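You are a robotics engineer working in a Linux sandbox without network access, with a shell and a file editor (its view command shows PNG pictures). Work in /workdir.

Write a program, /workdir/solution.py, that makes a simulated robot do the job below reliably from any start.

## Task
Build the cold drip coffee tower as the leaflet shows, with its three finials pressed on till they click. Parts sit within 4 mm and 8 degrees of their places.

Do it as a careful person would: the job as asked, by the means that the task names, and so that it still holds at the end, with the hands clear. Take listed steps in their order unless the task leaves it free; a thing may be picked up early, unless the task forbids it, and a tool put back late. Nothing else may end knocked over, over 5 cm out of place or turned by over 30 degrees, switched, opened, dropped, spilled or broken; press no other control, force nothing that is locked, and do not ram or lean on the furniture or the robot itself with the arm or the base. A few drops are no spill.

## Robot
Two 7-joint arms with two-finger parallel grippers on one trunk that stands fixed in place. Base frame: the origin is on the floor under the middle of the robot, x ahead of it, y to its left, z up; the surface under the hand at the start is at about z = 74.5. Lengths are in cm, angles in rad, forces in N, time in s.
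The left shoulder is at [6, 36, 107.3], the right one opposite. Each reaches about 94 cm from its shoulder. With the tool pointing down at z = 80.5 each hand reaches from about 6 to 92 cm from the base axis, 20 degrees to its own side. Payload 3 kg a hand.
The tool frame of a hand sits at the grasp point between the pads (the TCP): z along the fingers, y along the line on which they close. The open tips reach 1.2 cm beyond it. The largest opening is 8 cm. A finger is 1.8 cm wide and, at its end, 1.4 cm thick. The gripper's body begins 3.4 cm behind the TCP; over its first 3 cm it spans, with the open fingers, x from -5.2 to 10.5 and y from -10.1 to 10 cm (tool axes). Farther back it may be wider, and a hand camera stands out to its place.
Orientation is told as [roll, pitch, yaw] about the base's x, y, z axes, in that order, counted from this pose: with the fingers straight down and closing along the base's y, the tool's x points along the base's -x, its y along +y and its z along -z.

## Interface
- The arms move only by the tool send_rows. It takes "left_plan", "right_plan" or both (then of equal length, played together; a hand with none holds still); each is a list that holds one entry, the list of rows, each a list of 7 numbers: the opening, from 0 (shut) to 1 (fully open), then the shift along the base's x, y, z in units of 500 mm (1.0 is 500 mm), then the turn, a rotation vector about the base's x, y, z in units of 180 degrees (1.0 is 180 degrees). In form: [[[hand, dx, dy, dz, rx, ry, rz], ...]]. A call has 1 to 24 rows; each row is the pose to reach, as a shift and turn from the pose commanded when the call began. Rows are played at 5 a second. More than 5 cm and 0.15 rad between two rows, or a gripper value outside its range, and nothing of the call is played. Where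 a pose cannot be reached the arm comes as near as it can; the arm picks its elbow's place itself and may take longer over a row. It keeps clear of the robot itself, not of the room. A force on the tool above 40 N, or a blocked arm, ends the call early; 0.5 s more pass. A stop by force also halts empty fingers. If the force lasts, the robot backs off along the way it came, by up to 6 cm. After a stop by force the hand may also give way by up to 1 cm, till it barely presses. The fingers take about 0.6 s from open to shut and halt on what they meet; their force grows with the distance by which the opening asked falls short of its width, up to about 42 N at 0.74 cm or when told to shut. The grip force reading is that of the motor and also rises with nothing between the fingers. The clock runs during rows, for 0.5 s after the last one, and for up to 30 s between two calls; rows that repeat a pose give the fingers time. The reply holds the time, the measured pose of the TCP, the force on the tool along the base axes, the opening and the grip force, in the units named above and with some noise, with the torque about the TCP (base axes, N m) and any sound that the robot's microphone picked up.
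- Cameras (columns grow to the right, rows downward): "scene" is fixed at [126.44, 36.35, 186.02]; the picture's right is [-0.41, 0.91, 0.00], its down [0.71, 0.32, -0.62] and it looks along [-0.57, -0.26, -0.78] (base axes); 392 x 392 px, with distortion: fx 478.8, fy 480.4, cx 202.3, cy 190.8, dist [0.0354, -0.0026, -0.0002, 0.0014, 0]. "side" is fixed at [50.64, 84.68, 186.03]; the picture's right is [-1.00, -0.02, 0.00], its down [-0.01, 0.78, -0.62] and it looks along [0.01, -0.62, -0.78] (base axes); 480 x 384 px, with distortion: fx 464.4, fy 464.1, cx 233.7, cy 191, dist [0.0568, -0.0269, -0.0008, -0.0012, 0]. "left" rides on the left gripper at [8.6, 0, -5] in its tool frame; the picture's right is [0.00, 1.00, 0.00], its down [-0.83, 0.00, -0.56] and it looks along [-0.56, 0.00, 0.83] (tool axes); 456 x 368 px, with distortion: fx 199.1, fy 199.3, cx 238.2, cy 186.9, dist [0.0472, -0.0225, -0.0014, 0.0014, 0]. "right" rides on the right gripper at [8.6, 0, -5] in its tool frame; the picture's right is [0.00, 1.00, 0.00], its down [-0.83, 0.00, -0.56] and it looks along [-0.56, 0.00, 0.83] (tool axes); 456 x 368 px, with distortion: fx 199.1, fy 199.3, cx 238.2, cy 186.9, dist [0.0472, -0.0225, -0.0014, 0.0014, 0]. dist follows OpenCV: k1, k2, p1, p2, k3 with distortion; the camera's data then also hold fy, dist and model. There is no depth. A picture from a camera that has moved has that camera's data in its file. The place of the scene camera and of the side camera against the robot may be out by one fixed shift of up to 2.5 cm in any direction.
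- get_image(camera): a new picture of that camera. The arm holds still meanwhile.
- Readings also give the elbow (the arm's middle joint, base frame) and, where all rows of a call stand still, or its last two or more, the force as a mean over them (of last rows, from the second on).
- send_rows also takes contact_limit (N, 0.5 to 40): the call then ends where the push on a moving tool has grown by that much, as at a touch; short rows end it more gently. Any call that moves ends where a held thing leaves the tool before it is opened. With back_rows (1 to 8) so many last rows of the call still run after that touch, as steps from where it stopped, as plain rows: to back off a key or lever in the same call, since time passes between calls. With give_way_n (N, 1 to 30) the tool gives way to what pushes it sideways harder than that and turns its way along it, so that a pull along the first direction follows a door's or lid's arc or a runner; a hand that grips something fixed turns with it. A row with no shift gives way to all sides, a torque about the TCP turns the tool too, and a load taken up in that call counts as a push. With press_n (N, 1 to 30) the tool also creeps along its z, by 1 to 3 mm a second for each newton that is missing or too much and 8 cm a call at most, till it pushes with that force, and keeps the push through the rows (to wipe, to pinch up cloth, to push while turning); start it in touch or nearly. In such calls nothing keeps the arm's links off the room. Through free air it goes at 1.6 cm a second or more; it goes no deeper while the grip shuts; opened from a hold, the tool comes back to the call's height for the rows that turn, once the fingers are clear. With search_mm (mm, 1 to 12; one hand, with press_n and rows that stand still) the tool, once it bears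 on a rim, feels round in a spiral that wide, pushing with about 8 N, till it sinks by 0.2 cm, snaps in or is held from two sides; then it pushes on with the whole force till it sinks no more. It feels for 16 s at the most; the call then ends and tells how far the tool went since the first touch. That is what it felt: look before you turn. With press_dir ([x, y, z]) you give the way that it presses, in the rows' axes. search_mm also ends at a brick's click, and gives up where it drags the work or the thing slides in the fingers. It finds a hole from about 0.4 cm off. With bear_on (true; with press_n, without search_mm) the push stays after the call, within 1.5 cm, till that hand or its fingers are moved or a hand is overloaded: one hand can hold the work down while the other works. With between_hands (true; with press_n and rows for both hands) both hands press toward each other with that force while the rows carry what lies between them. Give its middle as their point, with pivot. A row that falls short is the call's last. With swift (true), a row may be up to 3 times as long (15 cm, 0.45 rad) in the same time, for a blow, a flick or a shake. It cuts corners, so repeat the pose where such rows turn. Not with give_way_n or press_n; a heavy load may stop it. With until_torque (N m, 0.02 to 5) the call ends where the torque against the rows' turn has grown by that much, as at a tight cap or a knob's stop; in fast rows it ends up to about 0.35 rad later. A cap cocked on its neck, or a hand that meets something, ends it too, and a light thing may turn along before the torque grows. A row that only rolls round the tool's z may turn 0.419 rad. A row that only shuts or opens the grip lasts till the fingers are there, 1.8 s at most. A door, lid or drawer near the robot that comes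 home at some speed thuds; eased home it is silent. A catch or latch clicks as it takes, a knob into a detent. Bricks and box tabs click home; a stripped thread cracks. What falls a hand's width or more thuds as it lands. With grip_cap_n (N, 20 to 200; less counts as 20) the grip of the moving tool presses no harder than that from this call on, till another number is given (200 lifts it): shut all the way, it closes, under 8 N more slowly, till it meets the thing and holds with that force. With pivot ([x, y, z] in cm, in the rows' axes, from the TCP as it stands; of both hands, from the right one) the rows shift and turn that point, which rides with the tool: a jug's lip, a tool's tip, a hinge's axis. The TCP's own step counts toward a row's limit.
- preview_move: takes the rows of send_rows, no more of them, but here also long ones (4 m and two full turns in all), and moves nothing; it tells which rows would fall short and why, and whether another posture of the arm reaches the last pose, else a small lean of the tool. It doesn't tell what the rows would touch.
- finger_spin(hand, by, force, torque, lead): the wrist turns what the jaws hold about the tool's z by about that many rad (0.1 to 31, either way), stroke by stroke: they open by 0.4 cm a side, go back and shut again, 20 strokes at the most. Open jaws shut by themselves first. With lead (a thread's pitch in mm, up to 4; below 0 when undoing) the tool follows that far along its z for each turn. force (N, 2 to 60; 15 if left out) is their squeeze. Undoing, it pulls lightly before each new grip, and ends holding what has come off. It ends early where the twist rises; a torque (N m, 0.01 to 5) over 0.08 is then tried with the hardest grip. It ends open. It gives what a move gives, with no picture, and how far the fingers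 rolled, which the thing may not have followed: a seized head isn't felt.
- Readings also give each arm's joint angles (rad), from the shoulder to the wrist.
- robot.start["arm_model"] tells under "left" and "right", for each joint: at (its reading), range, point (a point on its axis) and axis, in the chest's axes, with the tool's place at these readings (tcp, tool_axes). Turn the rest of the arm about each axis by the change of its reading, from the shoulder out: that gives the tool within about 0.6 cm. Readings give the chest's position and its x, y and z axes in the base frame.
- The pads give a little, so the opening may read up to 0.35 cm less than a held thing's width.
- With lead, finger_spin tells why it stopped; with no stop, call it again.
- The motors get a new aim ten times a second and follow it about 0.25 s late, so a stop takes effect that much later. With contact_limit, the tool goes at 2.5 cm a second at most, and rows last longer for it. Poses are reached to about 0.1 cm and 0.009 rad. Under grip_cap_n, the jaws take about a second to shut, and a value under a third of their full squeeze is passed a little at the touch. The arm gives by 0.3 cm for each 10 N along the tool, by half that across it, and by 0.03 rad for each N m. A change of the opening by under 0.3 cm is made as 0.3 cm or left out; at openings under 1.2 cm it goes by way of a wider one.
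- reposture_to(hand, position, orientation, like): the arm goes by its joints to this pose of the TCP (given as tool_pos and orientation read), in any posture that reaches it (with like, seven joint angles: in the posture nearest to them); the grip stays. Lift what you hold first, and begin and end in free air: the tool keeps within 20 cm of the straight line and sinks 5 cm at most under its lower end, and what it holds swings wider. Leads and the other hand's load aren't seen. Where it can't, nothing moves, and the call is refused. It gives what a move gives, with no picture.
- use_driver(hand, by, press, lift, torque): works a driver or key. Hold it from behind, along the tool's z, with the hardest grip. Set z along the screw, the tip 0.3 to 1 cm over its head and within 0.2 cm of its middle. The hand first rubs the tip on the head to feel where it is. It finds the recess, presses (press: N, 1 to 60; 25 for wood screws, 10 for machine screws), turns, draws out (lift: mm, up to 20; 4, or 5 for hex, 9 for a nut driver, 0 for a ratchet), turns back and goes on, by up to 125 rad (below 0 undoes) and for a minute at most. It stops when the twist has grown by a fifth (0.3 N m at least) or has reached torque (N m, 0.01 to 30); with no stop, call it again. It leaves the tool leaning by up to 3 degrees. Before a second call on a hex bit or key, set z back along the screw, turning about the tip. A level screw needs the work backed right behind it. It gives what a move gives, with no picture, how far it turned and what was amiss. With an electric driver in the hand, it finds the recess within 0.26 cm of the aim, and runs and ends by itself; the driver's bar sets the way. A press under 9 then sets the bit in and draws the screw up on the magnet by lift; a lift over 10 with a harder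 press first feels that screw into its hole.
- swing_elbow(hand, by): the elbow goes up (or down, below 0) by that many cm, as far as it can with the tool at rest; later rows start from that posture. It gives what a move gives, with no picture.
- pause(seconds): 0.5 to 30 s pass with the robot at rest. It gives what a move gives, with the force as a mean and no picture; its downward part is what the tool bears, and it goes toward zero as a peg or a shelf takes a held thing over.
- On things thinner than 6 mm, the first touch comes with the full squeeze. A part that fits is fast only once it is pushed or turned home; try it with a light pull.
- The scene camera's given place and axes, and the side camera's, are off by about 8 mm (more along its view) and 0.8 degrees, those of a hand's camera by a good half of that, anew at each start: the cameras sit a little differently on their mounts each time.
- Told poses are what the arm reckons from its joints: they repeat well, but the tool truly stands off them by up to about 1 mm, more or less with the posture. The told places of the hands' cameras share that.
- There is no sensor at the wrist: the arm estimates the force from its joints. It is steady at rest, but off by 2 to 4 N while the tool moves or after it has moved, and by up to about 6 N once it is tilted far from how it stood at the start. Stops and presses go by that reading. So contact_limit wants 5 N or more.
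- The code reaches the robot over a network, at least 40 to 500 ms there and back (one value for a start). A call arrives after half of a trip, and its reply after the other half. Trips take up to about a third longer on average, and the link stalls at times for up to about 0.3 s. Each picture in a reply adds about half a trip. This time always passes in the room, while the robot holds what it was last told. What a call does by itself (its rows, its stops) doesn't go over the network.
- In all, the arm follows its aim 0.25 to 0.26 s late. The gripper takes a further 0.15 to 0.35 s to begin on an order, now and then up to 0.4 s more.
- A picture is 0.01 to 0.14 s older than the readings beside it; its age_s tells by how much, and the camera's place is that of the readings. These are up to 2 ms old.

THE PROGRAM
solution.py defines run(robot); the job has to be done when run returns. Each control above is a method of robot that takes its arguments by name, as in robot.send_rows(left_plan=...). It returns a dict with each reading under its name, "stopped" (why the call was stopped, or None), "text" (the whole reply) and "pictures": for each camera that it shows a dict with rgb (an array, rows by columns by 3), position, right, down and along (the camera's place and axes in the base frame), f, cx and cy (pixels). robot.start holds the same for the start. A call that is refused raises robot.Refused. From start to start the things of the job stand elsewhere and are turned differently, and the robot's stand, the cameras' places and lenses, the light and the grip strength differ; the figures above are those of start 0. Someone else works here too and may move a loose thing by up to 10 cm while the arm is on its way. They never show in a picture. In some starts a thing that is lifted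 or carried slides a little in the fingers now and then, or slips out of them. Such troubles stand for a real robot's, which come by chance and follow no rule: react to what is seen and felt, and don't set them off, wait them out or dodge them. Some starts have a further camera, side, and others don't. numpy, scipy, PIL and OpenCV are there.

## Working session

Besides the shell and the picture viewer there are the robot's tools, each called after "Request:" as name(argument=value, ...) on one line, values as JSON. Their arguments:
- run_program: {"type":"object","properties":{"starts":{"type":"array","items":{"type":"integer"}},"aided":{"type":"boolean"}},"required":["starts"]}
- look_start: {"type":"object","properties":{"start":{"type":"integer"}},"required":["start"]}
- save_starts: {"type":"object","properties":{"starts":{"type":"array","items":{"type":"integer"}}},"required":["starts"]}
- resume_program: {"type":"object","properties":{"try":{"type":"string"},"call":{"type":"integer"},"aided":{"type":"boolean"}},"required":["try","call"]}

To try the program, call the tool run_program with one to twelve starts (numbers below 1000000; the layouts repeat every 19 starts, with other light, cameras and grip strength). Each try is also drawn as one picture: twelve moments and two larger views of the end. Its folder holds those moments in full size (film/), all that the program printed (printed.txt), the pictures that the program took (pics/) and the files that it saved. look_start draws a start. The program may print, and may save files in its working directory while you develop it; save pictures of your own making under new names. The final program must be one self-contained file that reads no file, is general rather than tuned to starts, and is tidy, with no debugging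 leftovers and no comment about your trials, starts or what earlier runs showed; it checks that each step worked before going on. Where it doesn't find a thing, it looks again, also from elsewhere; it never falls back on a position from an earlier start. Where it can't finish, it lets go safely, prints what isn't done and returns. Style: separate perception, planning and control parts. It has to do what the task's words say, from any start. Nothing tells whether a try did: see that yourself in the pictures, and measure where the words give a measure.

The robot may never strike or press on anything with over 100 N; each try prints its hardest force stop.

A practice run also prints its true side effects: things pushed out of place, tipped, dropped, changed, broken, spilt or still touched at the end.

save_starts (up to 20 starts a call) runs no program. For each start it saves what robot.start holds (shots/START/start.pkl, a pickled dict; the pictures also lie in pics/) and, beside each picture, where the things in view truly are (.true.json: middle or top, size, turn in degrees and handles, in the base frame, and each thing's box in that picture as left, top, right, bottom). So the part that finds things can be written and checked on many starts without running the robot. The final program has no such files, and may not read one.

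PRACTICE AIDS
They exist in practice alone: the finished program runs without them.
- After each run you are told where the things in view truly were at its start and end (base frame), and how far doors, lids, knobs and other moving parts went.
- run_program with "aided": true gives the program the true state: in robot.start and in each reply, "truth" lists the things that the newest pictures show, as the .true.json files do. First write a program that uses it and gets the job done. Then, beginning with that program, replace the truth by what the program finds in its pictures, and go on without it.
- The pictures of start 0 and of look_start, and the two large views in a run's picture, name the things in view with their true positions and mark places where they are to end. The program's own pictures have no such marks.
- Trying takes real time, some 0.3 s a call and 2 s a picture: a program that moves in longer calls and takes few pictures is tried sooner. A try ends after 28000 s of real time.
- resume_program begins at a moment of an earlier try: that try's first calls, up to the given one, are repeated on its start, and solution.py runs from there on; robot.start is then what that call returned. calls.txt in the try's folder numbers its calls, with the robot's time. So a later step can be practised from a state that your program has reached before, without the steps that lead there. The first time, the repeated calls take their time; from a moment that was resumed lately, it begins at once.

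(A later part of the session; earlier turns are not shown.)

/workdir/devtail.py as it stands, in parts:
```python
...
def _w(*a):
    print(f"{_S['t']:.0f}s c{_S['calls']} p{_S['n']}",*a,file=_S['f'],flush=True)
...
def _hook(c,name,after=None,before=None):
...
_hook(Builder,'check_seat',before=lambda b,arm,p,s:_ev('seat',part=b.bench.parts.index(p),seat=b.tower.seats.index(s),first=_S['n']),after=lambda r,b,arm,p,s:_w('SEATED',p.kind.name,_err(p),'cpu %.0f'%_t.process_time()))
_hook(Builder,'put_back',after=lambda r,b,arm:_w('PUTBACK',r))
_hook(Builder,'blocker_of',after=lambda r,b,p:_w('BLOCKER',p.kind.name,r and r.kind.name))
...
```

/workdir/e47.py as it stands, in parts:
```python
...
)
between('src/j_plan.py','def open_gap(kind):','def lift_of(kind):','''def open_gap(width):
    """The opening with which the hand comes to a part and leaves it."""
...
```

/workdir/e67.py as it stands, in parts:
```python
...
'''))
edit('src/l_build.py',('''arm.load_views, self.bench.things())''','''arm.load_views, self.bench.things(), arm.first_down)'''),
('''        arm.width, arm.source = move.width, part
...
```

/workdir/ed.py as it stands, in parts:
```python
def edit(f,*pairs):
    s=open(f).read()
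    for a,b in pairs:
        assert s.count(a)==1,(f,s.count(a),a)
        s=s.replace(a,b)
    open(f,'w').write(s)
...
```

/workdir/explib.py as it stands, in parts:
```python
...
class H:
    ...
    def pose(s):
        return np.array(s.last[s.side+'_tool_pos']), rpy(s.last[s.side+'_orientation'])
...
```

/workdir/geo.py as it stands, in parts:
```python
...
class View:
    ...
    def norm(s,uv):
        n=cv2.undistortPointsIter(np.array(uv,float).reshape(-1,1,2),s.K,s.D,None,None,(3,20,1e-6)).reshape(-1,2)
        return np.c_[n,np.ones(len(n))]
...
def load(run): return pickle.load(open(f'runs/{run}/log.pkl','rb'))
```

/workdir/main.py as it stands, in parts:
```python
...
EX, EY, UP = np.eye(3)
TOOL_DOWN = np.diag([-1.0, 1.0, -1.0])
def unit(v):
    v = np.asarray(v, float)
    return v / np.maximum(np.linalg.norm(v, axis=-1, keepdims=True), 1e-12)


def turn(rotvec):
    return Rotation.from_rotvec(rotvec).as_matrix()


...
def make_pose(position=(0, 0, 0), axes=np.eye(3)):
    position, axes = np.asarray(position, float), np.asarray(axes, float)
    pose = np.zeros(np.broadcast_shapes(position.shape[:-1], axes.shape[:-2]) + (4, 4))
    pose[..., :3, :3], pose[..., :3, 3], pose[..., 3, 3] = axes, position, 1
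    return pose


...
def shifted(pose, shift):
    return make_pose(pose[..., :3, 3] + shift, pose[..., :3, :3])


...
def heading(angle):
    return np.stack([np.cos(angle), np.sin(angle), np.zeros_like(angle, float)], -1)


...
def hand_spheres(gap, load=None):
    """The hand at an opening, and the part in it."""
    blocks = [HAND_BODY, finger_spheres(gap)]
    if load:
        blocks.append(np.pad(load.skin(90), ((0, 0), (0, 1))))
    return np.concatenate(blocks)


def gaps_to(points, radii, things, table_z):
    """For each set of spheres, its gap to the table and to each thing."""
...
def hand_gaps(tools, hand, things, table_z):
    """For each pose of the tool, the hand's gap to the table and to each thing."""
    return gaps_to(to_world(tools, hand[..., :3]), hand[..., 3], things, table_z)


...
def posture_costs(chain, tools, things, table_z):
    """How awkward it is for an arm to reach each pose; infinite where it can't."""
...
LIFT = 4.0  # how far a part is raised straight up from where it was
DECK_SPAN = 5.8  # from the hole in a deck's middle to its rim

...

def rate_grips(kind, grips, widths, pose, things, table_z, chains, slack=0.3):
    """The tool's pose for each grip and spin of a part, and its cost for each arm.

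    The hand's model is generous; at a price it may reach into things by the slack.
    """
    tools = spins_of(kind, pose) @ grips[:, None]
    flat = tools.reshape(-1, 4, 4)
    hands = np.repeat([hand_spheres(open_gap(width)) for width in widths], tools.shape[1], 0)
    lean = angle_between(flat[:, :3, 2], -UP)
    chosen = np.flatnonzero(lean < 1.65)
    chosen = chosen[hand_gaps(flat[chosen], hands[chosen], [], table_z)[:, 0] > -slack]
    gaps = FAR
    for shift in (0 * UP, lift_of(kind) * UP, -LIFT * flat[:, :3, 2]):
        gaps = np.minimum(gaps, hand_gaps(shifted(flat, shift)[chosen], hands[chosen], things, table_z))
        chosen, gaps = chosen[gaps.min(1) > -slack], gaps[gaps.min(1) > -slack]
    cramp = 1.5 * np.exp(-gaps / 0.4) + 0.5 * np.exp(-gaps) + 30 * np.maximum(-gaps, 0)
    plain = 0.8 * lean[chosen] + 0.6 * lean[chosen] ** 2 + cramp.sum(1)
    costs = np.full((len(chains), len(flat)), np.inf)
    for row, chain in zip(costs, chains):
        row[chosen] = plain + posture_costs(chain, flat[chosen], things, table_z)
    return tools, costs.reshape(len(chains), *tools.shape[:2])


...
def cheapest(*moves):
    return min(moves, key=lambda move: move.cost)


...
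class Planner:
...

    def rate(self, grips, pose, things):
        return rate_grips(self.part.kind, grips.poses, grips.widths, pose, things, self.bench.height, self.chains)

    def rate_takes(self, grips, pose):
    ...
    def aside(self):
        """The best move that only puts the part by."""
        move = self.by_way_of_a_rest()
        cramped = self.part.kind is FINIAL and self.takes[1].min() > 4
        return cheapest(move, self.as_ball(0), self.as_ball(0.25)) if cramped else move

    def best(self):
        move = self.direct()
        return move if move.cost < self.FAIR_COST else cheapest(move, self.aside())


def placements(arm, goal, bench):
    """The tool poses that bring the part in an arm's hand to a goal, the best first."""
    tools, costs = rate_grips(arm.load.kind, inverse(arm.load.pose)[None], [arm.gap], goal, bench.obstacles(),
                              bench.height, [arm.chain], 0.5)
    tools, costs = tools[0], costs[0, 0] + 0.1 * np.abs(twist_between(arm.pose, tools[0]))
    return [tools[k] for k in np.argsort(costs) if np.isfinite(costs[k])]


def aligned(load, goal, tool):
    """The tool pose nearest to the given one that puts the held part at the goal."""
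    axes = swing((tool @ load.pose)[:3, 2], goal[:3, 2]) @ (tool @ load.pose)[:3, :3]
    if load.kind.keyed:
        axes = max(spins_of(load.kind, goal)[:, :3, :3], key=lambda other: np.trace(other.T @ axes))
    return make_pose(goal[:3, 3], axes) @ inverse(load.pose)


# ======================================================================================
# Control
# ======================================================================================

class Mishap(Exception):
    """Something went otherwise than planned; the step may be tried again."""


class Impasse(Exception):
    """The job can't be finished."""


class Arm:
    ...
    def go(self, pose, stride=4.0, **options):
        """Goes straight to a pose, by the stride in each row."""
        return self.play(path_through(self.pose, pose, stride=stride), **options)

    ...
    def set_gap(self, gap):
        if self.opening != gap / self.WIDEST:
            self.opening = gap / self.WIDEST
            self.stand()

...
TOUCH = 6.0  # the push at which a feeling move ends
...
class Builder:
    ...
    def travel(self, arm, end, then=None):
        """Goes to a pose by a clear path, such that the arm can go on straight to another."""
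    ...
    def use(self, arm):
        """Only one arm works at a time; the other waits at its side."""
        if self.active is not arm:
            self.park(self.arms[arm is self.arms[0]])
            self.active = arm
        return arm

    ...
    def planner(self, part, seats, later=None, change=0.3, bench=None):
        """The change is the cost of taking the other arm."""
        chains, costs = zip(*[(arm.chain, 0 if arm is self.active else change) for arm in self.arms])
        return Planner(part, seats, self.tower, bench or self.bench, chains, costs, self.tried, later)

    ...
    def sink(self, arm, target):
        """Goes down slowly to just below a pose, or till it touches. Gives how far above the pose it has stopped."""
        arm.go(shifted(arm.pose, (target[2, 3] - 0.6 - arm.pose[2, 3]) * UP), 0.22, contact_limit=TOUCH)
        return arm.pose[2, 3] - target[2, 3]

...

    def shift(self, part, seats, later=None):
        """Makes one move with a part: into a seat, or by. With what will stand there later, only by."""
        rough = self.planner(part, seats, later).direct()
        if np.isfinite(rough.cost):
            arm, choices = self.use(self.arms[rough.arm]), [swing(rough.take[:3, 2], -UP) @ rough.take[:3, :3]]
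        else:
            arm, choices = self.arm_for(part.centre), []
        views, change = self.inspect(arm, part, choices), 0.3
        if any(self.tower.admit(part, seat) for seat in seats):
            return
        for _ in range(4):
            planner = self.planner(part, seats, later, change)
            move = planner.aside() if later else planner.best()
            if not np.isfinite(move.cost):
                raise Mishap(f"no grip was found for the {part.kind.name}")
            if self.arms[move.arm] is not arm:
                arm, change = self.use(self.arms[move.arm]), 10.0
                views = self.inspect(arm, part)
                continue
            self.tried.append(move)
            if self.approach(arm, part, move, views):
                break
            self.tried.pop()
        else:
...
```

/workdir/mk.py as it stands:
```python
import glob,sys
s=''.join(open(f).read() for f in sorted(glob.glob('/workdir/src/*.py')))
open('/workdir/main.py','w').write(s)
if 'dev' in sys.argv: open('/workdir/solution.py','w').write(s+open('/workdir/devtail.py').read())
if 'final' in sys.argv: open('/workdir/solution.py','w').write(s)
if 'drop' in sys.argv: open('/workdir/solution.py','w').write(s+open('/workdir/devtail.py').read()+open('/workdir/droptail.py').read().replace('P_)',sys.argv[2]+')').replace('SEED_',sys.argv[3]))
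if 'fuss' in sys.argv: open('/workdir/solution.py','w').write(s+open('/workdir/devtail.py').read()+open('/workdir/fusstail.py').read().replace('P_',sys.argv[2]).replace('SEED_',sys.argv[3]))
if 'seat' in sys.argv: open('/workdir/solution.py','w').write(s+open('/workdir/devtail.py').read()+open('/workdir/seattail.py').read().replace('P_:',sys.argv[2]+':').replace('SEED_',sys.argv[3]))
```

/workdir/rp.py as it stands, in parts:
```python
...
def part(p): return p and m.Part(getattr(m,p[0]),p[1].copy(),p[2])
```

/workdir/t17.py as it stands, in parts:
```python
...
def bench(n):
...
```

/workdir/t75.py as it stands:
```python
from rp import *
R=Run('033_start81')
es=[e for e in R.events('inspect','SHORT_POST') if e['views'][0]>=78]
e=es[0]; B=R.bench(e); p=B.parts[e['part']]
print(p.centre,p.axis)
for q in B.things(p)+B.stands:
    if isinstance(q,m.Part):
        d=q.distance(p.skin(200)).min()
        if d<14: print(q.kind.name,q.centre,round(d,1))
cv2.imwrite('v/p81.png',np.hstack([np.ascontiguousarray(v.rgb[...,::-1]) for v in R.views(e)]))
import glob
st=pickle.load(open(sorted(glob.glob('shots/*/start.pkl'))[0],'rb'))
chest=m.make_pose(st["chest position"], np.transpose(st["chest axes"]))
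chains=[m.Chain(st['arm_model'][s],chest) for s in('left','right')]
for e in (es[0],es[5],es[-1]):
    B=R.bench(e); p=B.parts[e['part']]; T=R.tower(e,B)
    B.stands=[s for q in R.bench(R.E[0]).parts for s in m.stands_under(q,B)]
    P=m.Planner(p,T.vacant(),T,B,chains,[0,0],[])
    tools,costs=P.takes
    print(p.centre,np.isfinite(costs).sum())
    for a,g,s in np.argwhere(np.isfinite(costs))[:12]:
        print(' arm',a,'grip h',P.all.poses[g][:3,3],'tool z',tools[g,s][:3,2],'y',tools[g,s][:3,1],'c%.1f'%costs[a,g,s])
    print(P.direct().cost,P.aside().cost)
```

View /workdir/v/p81.png

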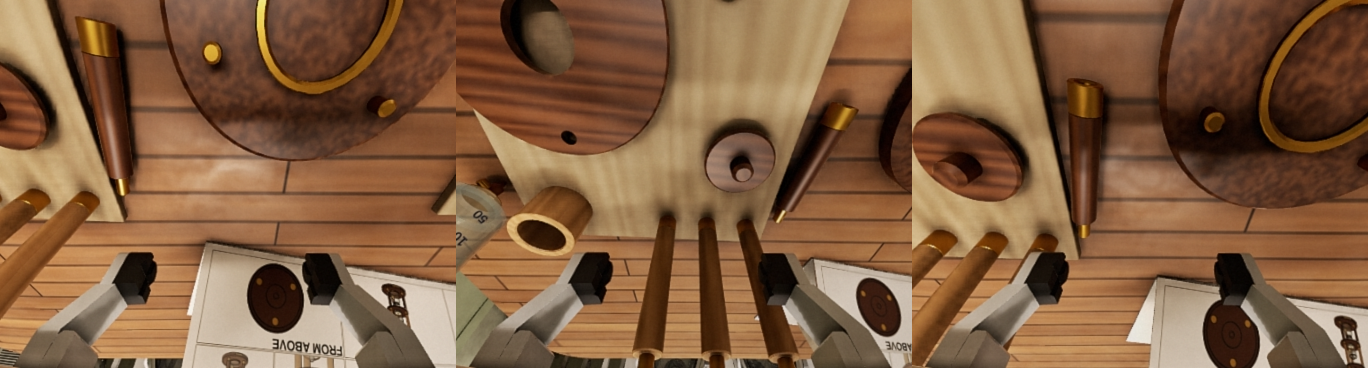

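```bash
cd /workdir && cat src/i_clear.py | head -70; cat src/k_arm.py; grep -n "DROP\|MISHAP\|PICK\|BLOCKER" runs/033_start81/dev.txt | cut -c1-170 | head -40
```

```text
# ---- Keeping clear -------------------------------------------------------------------

FAR = 3.0  # gaps wider than this are all the same


def spheres(xs, ys, depths, radius):
    """A block of spheres in the tool's frame: x, y, z and radius. Depths count back from the TCP."""
    return lattice(xs, ys, -np.array(depths), [radius]).reshape(-1, 4)


HAND_BODY = np.concatenate([
    spheres([-1.0, 1.0], np.linspace(-9.3, 9.3, 12), [4.4], 1.35),  # palm
    spheres([-1.1, 1.1], np.linspace(-8.3, 8.3, 6), [7.8], 2.6),
    spheres([0.0], [-8.5, 8.5], [11.0], 3.6),  # cable
    spheres([-3.9], [-2.4, 0, 2.4], [5.4, 7.0], 1.8),  # box opposite the camera
    spheres([9.0], [-0.9, 0.9], [6.5], 2.5),  # camera
    spheres([5.5], [0.0], [8.2], 2.0),
    spheres([0.0], [0.0], [12.5, 15.5], 5.0),  # flange
    spheres([0.0], [-5.5, 5.5], [13.0], 4.3),
    spheres([0.0], [0.0], [20.7], 6.5),
])
# The forearm bulges to one side of the wrist: how far back, how far aside, radius.
FOREARM = np.array([(0, 0, 7), (0, 7.5, 7), (8, 6.5, 7), (16, 3, 7.5), (25, 0, 7.5)])


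def finger_spheres(gap):
    return np.concatenate([block for side in (-1, 1) for block in (
        spheres([-0.7, 0, 0.7], side * (gap / 2 + np.array([0.2, 1.25])), [-1.0, -0.3, 0.4], 0.3),
        spheres([0.0], side * (gap / 2 + np.array([0.95, 1.3])), [1.3], 0.95),
        spheres([0.0], side * (gap / 2 + np.array([0.95, 1.8])), [2.6], 0.95))])


def hand_spheres(gap, load=None):
    """The hand at an opening, and the part in it."""
    blocks = [HAND_BODY, finger_spheres(gap)]
    if load:
        blocks.append(np.pad(load.skin(90), ((0, 0), (0, 1))))
    return np.concatenate(blocks)


def gaps_to(points, radii, things, table_z):
    """For each set of spheres, its gap to the table and to each thing."""
    points, radii = points.astype(np.float32), np.asarray(radii, np.float32)
    radii = np.broadcast_to(radii, points.shape[:2])
    low, high = (points - radii[..., None]).min(1), (points + radii[..., None]).max(1)
    gaps = np.full((len(points), 1 + len(things)), FAR)
    gaps[:, 0] = low[:, 2] - table_z
    for k, thing in enumerate(things, 1):
        near = np.linalg.norm(np.clip(thing.centre, low, high) - thing.centre, axis=1) < thing.reach + FAR
        if near.any():
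            gaps[near, k] = (thing.distance(points[near]) - radii[near]).min(1)
    return np.minimum(gaps, FAR)


def hand_gaps(tools, hand, things, table_z):
    """For each pose of the tool, the hand's gap to the table and to each thing."""
    return gaps_to(to_world(tools, hand[..., :3]), hand[..., 3], things, table_z)


def arm_gaps(chain, joints, things, table_z):
    """How far the forearm stays from all things, from the robot's trunk and from its other shoulder."""
    points, axes, _ = chain.forward(joints)
    forearm = points[:, 4:5] + chain.mirror * (FOREARM[:, :1] * axes[:, 4:5] - FOREARM[:, 1:2] * axes[:, 5:6])
    forearm = np.concatenate([forearm, points[:, 3:4]], 1)
    trunk = np.hypot(np.maximum(points[:, 4, 0] - 8, 0), np.maximum(np.abs(points[:, 4, 1]) - 12, 0)) - 10
    shoulder = np.linalg.norm(forearm - chain.shoulder * [1, -1, 1], axis=-1).min(1) - 25.5
    return np.min([gaps_to(forearm, np.r_[FOREARM[:, 2], 8], things, table_z).min(1), trunk, shoulder], 0)


def posture_costs(chain, tools, things, table_z):
# ======================================================================================
# Control
# ======================================================================================

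class Mishap(Exception):
    """Something went otherwise than planned; the step may be tried again."""


class Impasse(Exception):
    """The job can't be finished."""


class Arm:
    """One arm with its gripper and its camera."""

    WIDEST, EMPTY = 8.0, 0.45

    def __init__(self, robot, side):
        self.robot, self.side, self.sign = robot, side, 1 if side == "left" else -1
        chest = make_pose(robot.start["chest position"], np.transpose(robot.start["chest axes"]))
        self.chain = Chain(robot.start["arm_model"][side], chest)
        self.mount = np.eye(4)  # how the camera sits against its told place
        self.offset = np.zeros(3)  # from the tool's reading to its place as the camera's data give it
        self.opening, self.snaps = 1.0, 0
        self.load = None  # the part in the hand, with its pose in the tool's frame
        self.source = None  # that part as it lay before
        self.width = 0.0  # of that part where it was taken
        self.first_down = UP  # the way down then, in the tool's axes
        self.trail = []  # the paths by which it came
        self.load_views = []  # the newest pictures since the part was taken
        self.read(robot.start)

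    def read(self, reply):
        axes = Rotation.from_euler("xyz", reply[f"{self.side}_orientation"]).as_matrix() @ TOOL_DOWN
        self.pose = make_pose(reply[f"{self.side}_tool_pos"] + self.offset, axes)
        self.joints = np.array(reply[f"{self.side}_joint angles"])
        self.gap = reply[f"{self.side}_finger_gap"]
        self.snaps += any(line.startswith("heard") and ("snap" in line or "click" in line)
                          for line in reply["text"].splitlines())
        return reply["stopped"]

    def held(self):
        return Part(self.load.kind, self.pose @ self.load.pose)

    def rows(self, path, origin):
        """The rows for a path; their turns run on smoothly past half a turn."""
        turns = rotvec(path[:, :3, :3] @ origin[:3, :3].T)
        for k in range(1, len(turns)):
            same = turns[k] + 2 * np.pi * np.outer([0, -1, 1], unit(turns[k]))
            turns[k] = same[np.argmin(np.linalg.norm(same - turns[k - 1], axis=1))]
        return np.c_[np.full(len(path), self.opening), (path[:, :3, 3] - origin[:3, 3]) / 50, turns / np.pi]

    def send(self, rows, **options):
        """Plays rows and tells why they were stopped, if they were."""
        stopped = self.read(self.robot.send_rows(**{f"{self.side}_plan": [np.asarray(rows).tolist()]}, **options))
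        if self.load and (self.gap < self.EMPTY or "left the tool" in (stopped or "")):
            raise Mishap(f"the {self.load.kind.name} slipped out of the {self.side} hand")
        return stopped

    def stand(self, count=1, **options):
        return self.send([[self.opening, 0, 0, 0, 0, 0, 0]] * count, **options)

    def play(self, path, **options):
        origin = self.pose
        while len(path):
            rows = self.rows(path[:23], origin)
            steps = np.pi * np.linalg.norm(np.diff(rows[:, 4:], axis=0), axis=1)
            count = 1 + int(np.argmax(np.r_[(steps > 0.148) | (np.linalg.norm(rows[1:, 4:], axis=1) > 0.97), True]))
            stopped = self.send(np.r_[rows[:count], rows[count - 1:count]], **options)
            if stopped:
                return stopped
            origin, path = path[count - 1], path[count:]
        return None

    def go(self, pose, stride=4.0, **options):
        """Goes straight to a pose, by the stride in each row."""
        return self.play(path_through(self.pose, pose, stride=stride), **options)

    def is_at(self, pose, within=0.5):
        return (np.linalg.norm(self.pose[:3, 3] - pose[:3, 3]) < within
                and np.linalg.norm(rotvec(self.pose[:3, :3] @ pose[:3, :3].T)) < within / 10)

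    def can_follow(self, path):
        few = path[np.unique(np.linspace(0, len(path) - 1, 24).round().astype(int))]
        try:
            reply = self.robot.preview_move(**{f"{self.side}_plan": [self.rows(few, self.pose).tolist()]})
        except self.robot.Refused:
            return False
        return "fall short" not in reply["text"]

    def set_gap(self, gap):
        if self.opening != gap / self.WIDEST:
            self.opening = gap / self.WIDEST
            self.stand()

    def shut_on(self, width):
        """Closes the jaws in steps, so that they meet a part of this width gently."""
        self.opening = 0.0
        gaps = [gap for gap in width + np.arange(1.2, -0.5, -0.4) if gap > 1.3]
        self.send([[gap / self.WIDEST, 0, 0, 0, 0, 0, 0] for gap in gaps + [0]])

    def raise_elbow(self):
        """The elbow sags as the hand turns to and fro; this brings it back up while the tool stays."""
        easy, able = self.chain.solve(self.chain.forward(self.joints[None])[2], self.joints[None], 10, ease=0.4)
        high, now = self.chain.forward(np.r_[easy, [self.joints]])[0][:, 3, 2]
        if able[0] and high > now + 1.5:
            self.read(self.robot.swing_elbow(hand=self.side, by=float(high - now)))

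    def is_contorted(self, by=1.3):
        """Whether the joints are far from the easy posture for the tool's pose."""
        return np.abs(self.joints - self.chain.reach(self.pose[None])[0][0]).max() > by

    def reposture(self, pose):
        """Goes to a pose by the joints, into an easy posture."""
        orientation = Rotation.from_matrix(pose[:3, :3] @ TOOL_DOWN).as_euler("xyz")
        like = self.chain.reach(pose[None])[0][0]
        self.read(self.robot.reposture_to(hand=self.side, position=pose[:3, 3].tolist(),
                                          orientation=orientation.tolist(), like=like.tolist()))

    def look(self):
        picture = self.robot.get_image(camera=self.side)["pictures"][self.side]
        view = View(picture, self.mount, self.gap, self.load)
        self.offset = self.offset + view.tool[:3, 3] - self.pose[:3, 3]
        self.pose = view.tool
        self.load_views = self.load_views[-2:] + [view] if self.load else []
        return view


9:154s c95 p28 PICK finial left c16.5 ball lean 0 slant 90
23:220s c139 p41 PICK finial left c14.1 rest lean 0 slant 90
34:266s c168 p48 PICK carafe left c2.2 seat lean 0 slant 0
41:291s c184 p53 DROP carafe h1.2 [-0.26 -0.15  0.  ] [50.3   9.77 81.68] err[-0.3  -0.13 -0.02] t0.0/1 s0.00
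42:298s c189 p53 MISHAP the carafe slipped out of the left hand
46:328s c212 p59 PICK short post left c2.0 seat lean 0 slant 0
53:355s c229 p64 DROP short post h2.2 [ 0.44 -0.24  0.  ] [52.63  3.64 85.29] err[ 0.33 -0.26  0.09] t0.0/0 s0.00
54:362s c234 p64 MISHAP the short post slipped out of the left hand
57:386s c257 p71 BLOCKER short post carafe
60:405s c270 p75 PICK carafe left c3.2 rest lean 0 slant 0
69:433s c284 p78 BLOCKER short post None
71:444s c293 p81 MISHAP no grip was found for the short post
72:444s c293 p81 BLOCKER short post None
74:455s c302 p84 MISHAP no grip was found for the short post
75:460s c304 p84 BLOCKER short post None
77:472s c313 p87 MISHAP no grip was found for the short post
78:477s c315 p87 BLOCKER short post None
80:488s c324 p90 MISHAP no grip was found for the short post
81:495s c326 p90 BLOCKER carafe None
84:508s c338 p94 PICK carafe left c2.4 seat lean 0 slant 0
95:546s c362 p101 BLOCKER short post None
97:559s c371 p104 MISHAP no grip was found for the short post
98:559s c371 p104 BLOCKER short post None
100:573s c380 p107 MISHAP no grip was found for the short post
101:581s c382 p107 BLOCKER short post None
103:594s c391 p110 MISHAP no grip was found for the short post
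104:601s c393 p110 BLOCKER short post None
106:614s c402 p113 MISHAP no grip was found for the short post
107:623s c404 p113 BLOCKER short post None
110:640s c414 p116 PICK short post left c1.9 seat lean 0 slant 0
121:682s c439 p123 BLOCKER short post None
123:698s c449 p126 MISHAP no grip was found for the short post
124:698s c449 p126 BLOCKER short post None
126:710s c458 p129 MISHAP no grip was found for the short post
128:719s c461 p129 BLOCKER short post None
131:732s c471 p132 MISHAP no grip was found for the short post
132:741s c473 p132 BLOCKER short post None
134:753s c482 p135 MISHAP no grip was found for the short post
135:759s c484 p135 BLOCKER short post None
137:771s c493 p138 MISHAP no grip was found for the short post
```

```bash
cd /workdir && for d in runs/*/; do n=$(grep -c "no grip was found" $d/printed.txt 2>/dev/null); if [ "${n:-0}" -ge 2 ]; then echo "$d $n $(grep 'no grip was found' $d/printed.txt | sort | uniq -c | tr '\n' ';' | cut -c1-150) $(tail -1 $d/printed.txt | cut -c1-60)"; fi; done; ls runs | wc -l; echo; for d in runs/02[4-9]*/ runs/03*/; do l=$(grep -h "^Giving up" $d/printed.txt 2>/dev/null); if [ -n "$l" ]; then echo "$d $l | $(grep -h '^Trying again' $d/printed.txt | sort | uniq -c | sort -rn | head -1)"; fi; done; tail -100 src/i_clear.py
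```

```text
runs/011_start3/ 17      17 Trying again: no grip was found for the finial; Not done: finial, flask, lid.
runs/011_start9/ 15      15 Trying again: no grip was found for the finial; Not done: finial, flask, lid.
runs/012_start8/ 7       7 Trying again: no grip was found for the finial; The tower is built.
runs/013_start15/ 8       8 Trying again: no grip was found for the filter stone; Not done: filter stone, long post, deck, finial, flask, lid.
runs/014_start3/ 12      12 Trying again: no grip was found for the finial; Not done: finial, flask, lid.
runs/014_start4/ 15      15 Trying again: no grip was found for the long post; Not done: long post, deck, finial, flask, lid.
runs/023_start24/ 9       9 Trying again: no grip was found for the filter stone; Not done: filter stone, long post, deck, finial, flask, lid.
runs/033_start81/ 21      21 Trying again: no grip was found for the short post; Not done: short post, deck, grounds glass, filter stone, lon
149

runs/024_start30/ Giving up: the tries for the finial are used up |      21 Trying again: the right arm finds no way to carry the finial
runs/028_start55/ Giving up: the tries for the deck are used up |      20 Trying again: no place was found to put down the deck
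runs/031_start109/ Giving up: no filter stone is to be found |       1 Trying again: the filter stone slipped out of the left hand
runs/033_start77/ Giving up: no short post is to be found |       1 Trying again: the short post slipped out of the left hand
runs/033_start78/ Giving up: the tries for the deck are used up |      15 Trying again: the tower is not where it was
runs/033_start81/ Giving up: the tries for the short post are used up |      21 Trying again: no grip was found for the short post
    shoulder = np.linalg.norm(forearm - chain.shoulder * [1, -1, 1], axis=-1).min(1) - 25.5
    return np.min([gaps_to(forearm, np.r_[FOREARM[:, 2], 8], things, table_z).min(1), trunk, shoulder], 0)


def posture_costs(chain, tools, things, table_z):
    """How awkward it is for an arm to reach each pose; infinite where it can't."""
    if not len(tools):
        return np.zeros(0)
    joints, able = chain.reach(tools)
    gaps = arm_gaps(chain, joints, things, table_z)
    across = np.maximum(0, -np.sign(chain.shoulder[1]) * tools[:, 1, 3])
    roll = joints[:, 6] - EASY_POSTURE[6]
    costs = 1.5 * chain.strain(joints) + 2 * np.exp(-gaps) + 0.06 * across + 0.03 * roll ** 2
    return np.where(able & (gaps > 0) & (across < 22), costs, np.inf)


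# ---- Paths ---------------------------------------------------------------------------

RISES = (0, 4, 9, 15, 22, 31)
CEILING = 134.0


def path_shapes(start, end, ways, home):
    """Corners for paths that go out one way, across and in another way, straight or bent towards the arm's home."""
    for up, down in itertools.product(RISES, RISES):
        first, last = start + up * ways[0], end + down * ways[1]
        top, slope = max(first[2], last[2]), abs(first[2] - last[2])
        if top < max(CEILING, start[2] + 1, end[2] + 1) and (slope < 7 or 0 in (up, down) or up == 4):
            yield [first, last]
            if np.linalg.norm((first - last)[:2]) > 15:
                middle = 0.35 * (first + last) + 0.3 * home
                yield [first, np.r_[middle[:2], top], last]


def ways_out(start, end):
    """How a path may leave its ends: straight up, or else back along a leaning tool."""
    ways = [[UP, unit(0.1 * UP - pose[:3, 2])] if pose[2, 2] > -0.99 else [UP] for pose in (start, end)]
    return itertools.product(*ways)


def routes(chain, joints, start, end, ways, hand, things, table_z, stride, then=None):
    """Paths that keep the hand and the arm clear and from which the arm can go on, the best first."""
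    home = chain.shoulder * [0, 0.7, 1] + 45 * EX
    twist = twist_between(start, end)
    shapes = [(corners, laps) for corners in path_shapes(start[:3, 3], end[:3, 3], ways, home)
              for laps in ((0, -np.sign(twist)) if abs(twist) > 0.5 else (0,))]
    rough = np.array([path_through(start, end, corners, laps, 20) for corners, laps in shapes])
    onward = path_through(end, end if then is None else then, count=2)
    tracks, able = chain.follow(np.concatenate([rough, np.broadcast_to(onward, (len(rough), 2, 4, 4))], 1), joints)
    leeway = min(0.0, arm_gaps(chain, joints[None], things, table_z)[0] - 0.5)
    able &= arm_gaps(chain, tracks.reshape(-1, 7), things, table_z).reshape(len(rough), -1).min(1) > leeway
    strains = chain.strain(tracks)
    paths = {k: path_through(start, end, *shapes[k]) for k in np.flatnonzero(able)}
    queue = sorted((len(path) + 5 * strains[k].max() + 10 * strains[k, -1], k, False) for k, path in paths.items())
    at_ends = hand_gaps(np.array([start, end]), hand, things, table_z)
    while queue:
        cost, k, rated = heapq.heappop(queue)
        if rated:
            yield path_through(start, end, *shapes[k], stride=stride)
            continue
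        dense = path_through(start, end, *shapes[k], 2 * len(paths[k]))
        gaps = hand_gaps(dense, hand, things, table_z)
        away = [np.linalg.norm(dense[:, :3, 3] - pose[:3, 3], axis=1)[:, None] for pose in (start, end)]
        wanted = np.minimum(FAR, np.minimum(at_ends[0] + 0.25 * away[0], at_ends[1] + 0.25 * away[1]))
        if (gaps > np.minimum(wanted - 0.4, 0.4)).all():
            heapq.heappush(queue, (cost + 4 * (np.maximum(wanted - gaps, 0).max(1) ** 2).sum(), k, True))


# ---- Places to look from -------------------------------------------------------------

def viewpoints(chain, axes, targets, hand, load, bench, count, earlier=()):
    """Tool poses with these axes from which the camera sees the targets well and from different sides,
    and what they are worth together."""
    camera, centre = axes @ CAMERA_IN_TOOL[:3, :3], targets.mean(0)
    rays = unit(lattice(np.linspace(-0.6, 0.6, 5), [-0.6, -0.35, -0.1, 0.12], [1.0]).reshape(-1, 3)) @ camera.T
    eyes = (centre - np.multiply.outer([12.0, 15, 18, 22, 26, 31, 37], rays)).reshape(-1, 3)
    tools = make_pose(eyes - axes @ CAMERA_IN_TOOL[:3, 3], axes)
    sags = (0, 2.5) if load else (0,)  # a load may slide down in the fingers
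    gaps = [hand_gaps(shifted(tools, -sag * UP), hand, bench.obstacles(), bench.height) for sag in sags]
    free = np.min(gaps, (0, 2)) > 2
    eyes, tools = eyes[free], tools[free]
    costs = posture_costs(chain, tools, bench.obstacles(), bench.height)
    values = np.zeros(len(eyes))
    for k in np.flatnonzero(costs < 6):
        local = (targets - eyes[k]) @ camera
        across, down = local[:, :2].T / np.maximum(local[:, 2], 0.1)
        screens = bench.things() + ([Part(load.kind, tools[k] @ load.pose)] if load else [])
        shown = (np.abs(across) < 1.05) & (down > -0.86) & (down < 0.27) & ~hidden(targets, eyes[k], screens)
        values[k] = shown.mean() ** 1.5 / np.linalg.norm(eyes[k] - centre) / (1 + 0.2 * costs[k])
    chosen, used, worth = [], list(earlier), 0.0
    while len(chosen) < count and values.any():
        parallax = [angle_between(unit(eyes - centre), unit(eye - centre)) for eye in used]
        gains = values * np.min([np.full(len(eyes), 0.75)] + parallax, 0)
        best = np.argmax(gains)
        chosen.append(tools[best])
        used.append(eyes[best])
        values[best], worth = 0, worth + gains[best]
    return chosen, worth
```

```bash
cd /workdir && python - <<'E'
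from ed import edit
edit('src/j_plan.py',
('''DECK_SPAN = 5.8''','''DRAG = 2.5  # how far the fingertips draw a part at a time; one that rolls goes half as far
DECK_SPAN = 5.8'''),
('''    def rate(self, grips, pose, things):
        return rate_grips(self.part.kind, grips.poses, grips.widths, pose, things, self.bench.height, self.chains)
''','''    def rate(self, grips, pose, things, slack=0.3):
        return rate_grips(self.part.kind, grips.poses, grips.widths, pose, things, self.bench.height, self.chains, slack)
'''),
('''def rate_grips(kind, grips, widths, pose, things, table_z, chains, slack=0.3):''','''def rate_grips(kind, grips, widths, pose, things, table_z, chains, slack):'''),
('''        return move if move.cost < self.FAIR_COST else cheapest(move, self.aside())
''','''        return move if move.cost < self.FAIR_COST else cheapest(move, self.aside())

    def way_into_the_open(self):
        """The way along the table in which the part gains most room for a grip, or None."""
        ways = np.r_[[0 * UP], heading(np.arange(12) * np.pi / 6)]
        gaps = gaps_to(self.part.skin(200) + 0.6 * DRAG * ways[:, None], [0], self.things, self.bench.height)
        ways = ways[(gaps > np.minimum(gaps[0], 0) - 0.1).all(1)]
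        costs = [self.rate(self.all, shifted(self.part.pose, 0.6 * DRAG * way), self.things, 1.2)[1].min()
                 for way in ways]
        return ways[np.argmin(costs)] if min(costs) < costs[0] - 2 else None

    def stroke(self):
        """How shut fingertips on top of a low part can draw it into the open: the arm, and the tool's poses at
        the start and at the end. None if they can't."""
        skin = self.part.skin(400)
        tops = skin[skin[:, 2] > skin[:, 2].max() - 0.1]
        way = self.way_into_the_open() if tops[0, 2] < self.bench.height + 6 else None
        if way is None:
            return None
        tops = tops[::1 + len(tops) // 12]
        yaws = turn(np.outer(np.arange(12) * np.pi / 6, UP))
        starts = make_pose(tops[:, None] + 1.2 * UP - 0.5 * way, yaws @ TOOL_DOWN).reshape(-1, 4, 4)
        ends = shifted(starts, DRAG * way)
        gaps = np.min([hand_gaps(tools, hand_spheres(0), self.things, self.bench.height) for tools in (starts, ends)],
                      (0, 2))
        off_middle = np.linalg.norm((starts[:, :3, 3] - self.part.centre)[:, :2], axis=1)
        costs = [posture_costs(chain, starts, self.things, self.bench.height) for chain in self.chains]
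        costs = np.where(gaps > 0.2, costs + 0.5 * off_middle - 2 * np.abs(starts[:, :3, 1] @ way) - gaps, np.inf)
        arm, best = np.unravel_index(np.argmin(costs), costs.shape)
        return (arm, starts[best], ends[best]) if np.isfinite(costs.min()) else None
'''))
edit('src/l_build.py',
('''    def shift(self, part, seats, later=None):''','''    def drag(self, index, start, end):
        """Draws what lies under the shut fingertips along the table."""
        arm = self.use(self.arms[index])
        arm.set_gap(0)
        if self.travel(arm, shifted(start, 2.5 * UP), start):
            if abs(self.sink(arm, start)) < 0.5:
                arm.go(shifted(arm.pose, (end - start)[:3, 3]), 0.25, press_n=TOUCH)
            arm.go(shifted(arm.pose, 4.5 * UP), 1.0)

    def shift(self, part, seats, later=None):'''),
('''            if not np.isfinite(move.cost):
                raise Mishap(f"no grip was found for the {part.kind.name}")
''','''            stroke = self.failures > 1 and move.cost > 3 * planner.FAIR_COST and planner.stroke()
            if stroke:
                self.drag(*stroke)
            if stroke or not np.isfinite(move.cost):
                raise Mishap(f"no grip was found for the {part.kind.name}")
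'''))
E
python mk.py; awk 'length>120' main.py; cat >> t75.py <<'E'
    import time; t=time.time(); s=P.stroke(); print('stroke',s and (s[0],s[1][:3,3],s[2][:3,3]-s[1][:3,3],s[1][:3,1]),time.time()-t)
    if s:
        w=m.unit(s[2][:3,3]-s[1][:3,3])
        for L in (1,1.25,1.5,2,2.5): print('   ',L,P.rate(P.all,m.shifted(p.pose,L*w),P.things)[1].min())
E
OMP_NUM_THREADS=1 python t75.py | cut -c1-170 | tail -28; sed -n 60,72p runs/033_start81/dev.txt | cut -c1-150; sed -n 275,286p runs/033_start81/calls.txt | cut -c1-120
```

```text
        return rate_grips(self.part.kind, grips.poses, grips.widths, pose, things, self.bench.height, self.chains, slack)
[56.92 -4.14 75.57] 4
 arm 0 grip h [-0.7   0.    2.62] tool z [-0.05 -0.25 -0.97] y [ 0.18  0.95 -0.26] c20.9
 arm 0 grip h [0.7  0.   2.62] tool z [-0.05 -0.25 -0.97] y [-0.18 -0.95  0.26] c21.2
 arm 1 grip h [-0.7   0.    2.62] tool z [-0.05 -0.25 -0.97] y [ 0.18  0.95 -0.26] c20.7
 arm 1 grip h [0.7  0.   2.62] tool z [-0.05 -0.25 -0.97] y [-0.18 -0.95  0.26] c20.8
inf 30.6584383448822
stroke (np.int64(1), array([56.66, -4.36, 77.73]), array([1.25, 2.17, 0.  ]), array([0.5 , 0.87, 0.  ])) 1.6976141929626465
    1 9.069940039536828
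    1.25 5.1426039341055105
    1.5 4.00472118432901
    2 3.157036822197208
    2.5 2.567271959019855
[56.96 -4.15 75.5 ] 0
inf inf
stroke (np.int64(1), array([56.  , -4.65, 77.66]), array([0. , 2.5, 0. ]), array([0., 1., 0.])) 1.6030361652374268
    1 10.34457453450963
    1.25 5.93986313642008
    1.5 4.2798346829036635
    2 3.1781484301140654
    2.5 2.699098432436753
[56.96 -4.15 75.47] 0
inf inf
stroke (np.int64(1), array([57.11, -4.56, 77.65]), array([1.25, 2.17, 0.  ]), array([0., 1., 0.])) 1.386289358139038
    1 15.352177809016187
    1.25 8.299521469414627
    1.5 6.157083814289505
    2 3.705840805392505
    2.5 3.0038171148286055
405s c270 p75 PICK carafe left c3.2 rest lean 0 slant 0
409s c272 p76   confirm [50.49  9.86 80.55] err[-0.21  0.06  0.05] t0.0/0 s0.50
414s c274 p76   gap 5.82 q [ 0.01  0.33  0.49  2.33 -0.3   0.54 -1.62]
423s c278 p77   load [0. 0. 0.] [-0. -0. -0.] s0.64
426s c280 p78   load [0. 0. 0.] [-0. -0. -0.] s0.67
427s c281 p78   over [40.01 59.96 79.49] err[-0.19 -0.04  0.09] t0.0/0 s0.67 lean 0
429s c282 p78     send_rows stopped in row 8 (left hand): the force on the tool changed by as much as was asked; the c [] [40.17, 60.02, 79.07] [1.1, 
429s c282 p78   left 0.05
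433s c284 p78 PUTBY carafe [40.05 59.96 78.35] [0. 0. 1.]
433s c284 p78 BLOCKER short post None
444s c293 p81 inspect short post 3 [56.95 -4.16 75.5 ] err[-0.15  0.04  0.  ] t90.0/90 s0.55 moved 0.1
444s c293 p81 MISHAP no grip was found for the short post
444s c293 p81 BLOCKER short post None
275 413.9 s preview_move
276 419.4 s send_rows
277 423.4 s send_rows
278 423.6 s get_image
279 425.9 s send_rows
280 426.0 s get_image
281 427.2 s send_rows
282 429.4 s send_rows
283 430.7 s send_rows
284 432.9 s send_rows
285 433.7 s preview_move
286 438.1 s send_rows
```

```bash
cd /workdir && python - <<'E'
from ed import edit
edit('src/j_plan.py',
('''        return rate_grips(self.part.kind, grips.poses, grips.widths, pose, things, self.bench.height, self.chains, slack)
''','''        kind, table_z = self.part.kind, self.bench.height
        return rate_grips(kind, grips.poses, grips.widths, pose, things, table_z, self.chains, slack)
'''))
edit('devtail.py',("_hook(Builder,'put_back',","_hook(Builder,'drag',before=lambda b,i,s,e:_w('DRAG',i,s[:3,3],(e-s)[:3,3]),after=lambda r,b,i,s,e:_w('  dragged',b.arms[i].pose[:3,3]))\n_hook(Builder,'put_back',"))
E
python mk.py dev; awk 'length>120' main.py
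```

```text
(no output)
```

Request:
resume_program(try="033_start81", call=284, aided=true)

```text
start 81: the program ran to its end; ended at 1784 s after 840 calls; force stops 0; side effects: none; picture: runs/034_start81/film.png
truly, at the start (base frame, cm): drip tower base middle [50.7, 9.9, 76.3], turned 75.0 degrees; drip carafe middle [48.9, 30.9, 79.3], turned -90.0 degrees; short tower post middle [63.0, 37.0, 81.8], turned -92.0 degrees; long tower post middle [64.1, -8.8, 82.4], turned -93.0 degrees; short tower post middle [63.0, 32.5, 81.8], turned -90.0 degrees; long tower post middle [63.8, -13.3, 82.4], turned -93.0 degrees; short tower post middle [63.0, 28.0, 81.8], turned -90.0 degrees; long tower post middle [63.6, -17.8, 82.4], turned -93.0 degrees; tower deck middle [46.5, 44.2, 77.1], turned -90.0 degrees; tower deck middle [46.7, -24.1, 77.1], turned -93.0 degrees; grounds glass middle [77.2, 43.9, 77.3], turned 34.0 degrees; filter stone middle [67.5, 54.2, 78.6], turned 61.0 degrees; water flask middle [59.0, -34.7, 80.4], turned -167.0 degrees; flask lid middle [55.5, -10.9, 77.0], turned -93.0 degrees; finial middle [42.8, -7.7, 76.5], turned 127.0 degrees; finial middle [57.0, -3.6, 75.5], turned 164.0 degrees
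truly, at the end (base frame, cm): drip tower base middle [50.7, 9.9, 76.3], turned 75.0 degrees; drip carafe middle [50.8, 9.9, 80.5], turned -94.0 degrees; short tower post middle [52.3, 3.9, 83.0], turned 140.0 degrees; long tower post middle [55.1, 14.3, 94.9], turned -88.0 degrees; short tower post middle [55.2, 14.3, 83.0], turned -148.0 degrees; long tower post middle [52.3, 3.9, 94.9], turned -95.0 degrees; short tower post middle [44.8, 11.5, 83.0], turned 74.0 degrees; long tower post middle [44.8, 11.6, 94.9], turned -82.0 degrees; tower deck middle [50.8, 9.9, 100.6], turned -165.0 degrees; tower deck middle [50.8, 10.0, 87.6], turned 75.0 degrees; grounds glass middle [50.8, 9.9, 89.8], turned -57.0 degrees; filter stone middle [50.8, 9.8, 92.0], turned 60.0 degrees; water flask middle [50.7, 10.0, 102.9], turned -165.0 degrees; flask lid middle [50.7, 10.1, 109.5], turned -96.0 degrees; finial middle [44.8, 11.6, 102.1], turned 128.0 degrees; finial middle [55.1, 14.3, 102.1], turned -37.0 degrees
Trying again: no grip was found for the short post
Trying again: no grip was found for the short post
Trying again: no grip was found for the short post
Trying again: no grip was found for the short post
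Trying again: no grip was found for the short post
Trying again: no grip was found for the short post
Trying again: no grip was found for the short post
Trying again: no grip was found for the short post
The tower is built.
```

```bash
cd /workdir && grep -n -B2 -A6 "DRAG" runs/034_start81/dev.txt | cut -c1-220 | head -70; grep -n "MISHAP\|PICK short" runs/034_start81/dev.txt | cut -c1-120
```

```text
62-810s c239 p70 BLOCKER short post None
63-822s c248 p73 inspect short post 3 [56.96 -4.18 75.56] err[-0.14  0.02  0.06] t90.0/90 s0.56 moved 0.0
64:822s c248 p73 DRAG 1 [57.14 -4.4  77.69] [1.25 2.17 0.  ]
65-840s c254 p73     send_rows stopped in row 15 (right hand): the force on the tool changed by as much as was asked; the [] [57.11, -4.33, 77.66] [-1.3, -0.3, 5.1] 0.0
66-840s c254 p73   left -0.04
67-845s c256 p73   dragged [58.43 -2.24 81.88]
68-845s c256 p73 MISHAP no grip was found for the short post
69-850s c258 p73 BLOCKER short post None
70-858s c262 p74   elbow [ 0.14  0.6   0.79  1.89 -0.55  0.89  1.18] [ 0.41  0.49  0.48  1.9  -0.31  0.82  1.03] [ 0.03 -0.03  0.09]
71-864s c268 p76 inspect short post 3 [58.02 -3.57 75.44] err[ 0.02  0.03 -0.06] t90.0/90 s0.57 moved 1.2
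72:864s c268 p76 DRAG 1 [58.44 -3.94 77.6 ] [0.  2.5 0. ]
73-879s c272 p76     send_rows stopped in row 15 (right hand): the force on the tool changed by as much as was asked; the [] [58.44, -3.98, 77.71] [-0.5, 1.0, 0.8] 0.0
74-879s c272 p76   left 0.12
75-884s c274 p76   dragged [58.41 -1.53 81.83]
76-884s c274 p76 MISHAP no grip was found for the short post
77-886s c275 p76   elbow [-0.12  0.79  0.75  1.87 -0.75  0.79 -2.09] [ 0.2   0.65  0.39  1.9  -0.38  0.67 -2.32] [ 0.01 -0.02  0.03]
78-893s c278 p76 BLOCKER short post long post
20:617s c121 p35 MISHAP no grip was found for the short post
23:629s c130 p38 MISHAP no grip was found for the short post
27:651s c142 p41 PICK short post left c2.0 seat lean 0 slant 0
39:705s c175 p51 MISHAP no grip was found for the short post
42:720s c184 p54 MISHAP no grip was found for the short post
46:741s c195 p57 PICK short post left c1.8 seat lean 0 slant 0
58:792s c228 p67 MISHAP no grip was found for the short post
61:803s c237 p70 MISHAP no grip was found for the short post
68:845s c256 p73 MISHAP no grip was found for the short post
76:884s c274 p76 MISHAP no grip was found for the short post
94:959s c316 p86 PICK short post right c9.6 seat lean 15 slant 75
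```

```bash
cd /workdir && sed -n 78,100p runs/034_start81/dev.txt | cut -c1-200; cat > t78.py <<'E'
from rp import *
import glob
F=sorted(glob.glob('runs/034_start81/pics/*.png'),key=lambda f:int(os.path.basename(f).split('_')[0]))
print(len(F),F[:6])
L=pickle.load(open('runs/034_start81/log.pkl','rb')); V=[l for l in L if l['ev']=='view']; print(len(V))
F=F[-len(V):]
for n in (70,72,73,75,83,85):
    print(n,[(t['centre'],t['yaw'],t['tilt']) for t in V[n]['truth'] if t['name']=='short tower post' and t['tilt']>50])
cv2.imwrite('v/p81.png',np.vstack([np.hstack([cv2.imread(F[n]) for n in r]) for r in ((70,71,72),(73,74,75),(82,83,84))]))
E
python t78.py
```

```text
893s c278 p76 BLOCKER short post long post
902s c282 p77   elbow [ 0.08  0.75  0.6   1.49 -0.46  1.05  0.61] [ 0.24  0.69  0.39  1.5  -0.29  1.01  0.52] [0.02 0.04 0.01]
904s c285 p78 inspect long post 2 [64.14 -8.79 82.38] err[ 0.04  0.01 -0.02] t0.0/0 s0.76 moved 0.3
911s c289 p79   confirm [64.13 -8.79 82.37] err[ 0.03  0.01 -0.03] t0.0/0 s0.76
911s c289 p79 PICK long post right c1.8 rest lean 0 slant 0
915s c291 p80   confirm [64.11 -8.78 82.39] err[ 0.01  0.02 -0.01] t0.0/0 s0.76
919s c293 p80   gap 1.99 q [-0.03  0.53  0.51  1.85 -0.33  0.85 -0.4 ]
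928s c297 p81   load [0. 0. 0.] [ 0.  0. -0.] s0.75
931s c299 p82   load [0. 0. 0.] [ 0.  0. -0.] s0.76
932s c300 p82   over [ 75.98 -37.98  82.62] err[-0.02  0.12 -0.18] t0.0/0 s0.76 lean 0
934s c301 p82     send_rows stopped in row 9 (right hand): the force on the tool changed by as much as was asked; the  [] [76.01, -37.91, 86.0] [-0.1, 1.1, 1.1] 1.99
934s c301 p82   left -0.03
938s c303 p82 PUTBY long post [ 76.02 -37.96  81.42] [-0. -0.  1.]
938s c303 p82 BLOCKER short post None
948s c312 p85 inspect short post 3 [57.73 -2.36 75.41] err[ 0.03  0.04 -0.09] t90.0/90 s0.64 moved 1.2
959s c316 p86   confirm [57.74 -2.41 75.42] err[ 0.04 -0.01 -0.08] t90.0/90 s0.64
959s c316 p86 PICK short post right c9.6 seat lean 15 slant 75
963s c318 p87   confirm [57.72 -2.44 75.5 ] err[ 0.02 -0.04 -0.  ] t90.0/90 s0.64
967s c320 p87   gap 1.85 q [-0.15  0.88  0.78  1.79 -0.52  0.94 -2.1 ]
968s c321 p87   elbow [-0.15  0.88  0.78  1.79 -0.52  0.94 -2.1 ] [ 0.17  0.72  0.41  1.81 -0.13  0.86 -2.33] [0.   0.01 0.01]
977s c325 p88   load [0. 0. 0.] [-0. -0.  0.] s0.63
977s c325 p88   tower True 0.68 ['[50.71  9.81 76.23] err[ 0.01 -0.09 -0.07] t0.0/0 s0.68 dyaw-0.3']
979s c327 p89   load [0. 0. 0.] [-0. -0.  0.] s0.63
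228 ['runs/034_start81/pics/325_left.png', 'runs/034_start81/pics/328_left.png', 'runs/034_start81/pics/332_left.png', 'runs/034_start81/pics/335_left.png', 'runs/034_start81/pics/338_left.png', 'runs/034_start81/pics/342_left.png']
228
70 [([57.1, -4.2, 75.5], -101.0, 90)]
72 [([57.1, -4.2, 75.5], -101.0, 90)]
73 [([58.0, -3.6, 75.5], -101.0, 90)]
75 [([58.0, -3.6, 75.5], -101.0, 90)]
83 [([57.7, -2.4, 75.5], 79.0, 90)]
85 [([57.7, -2.4, 75.5], 79.0, 90)]
```

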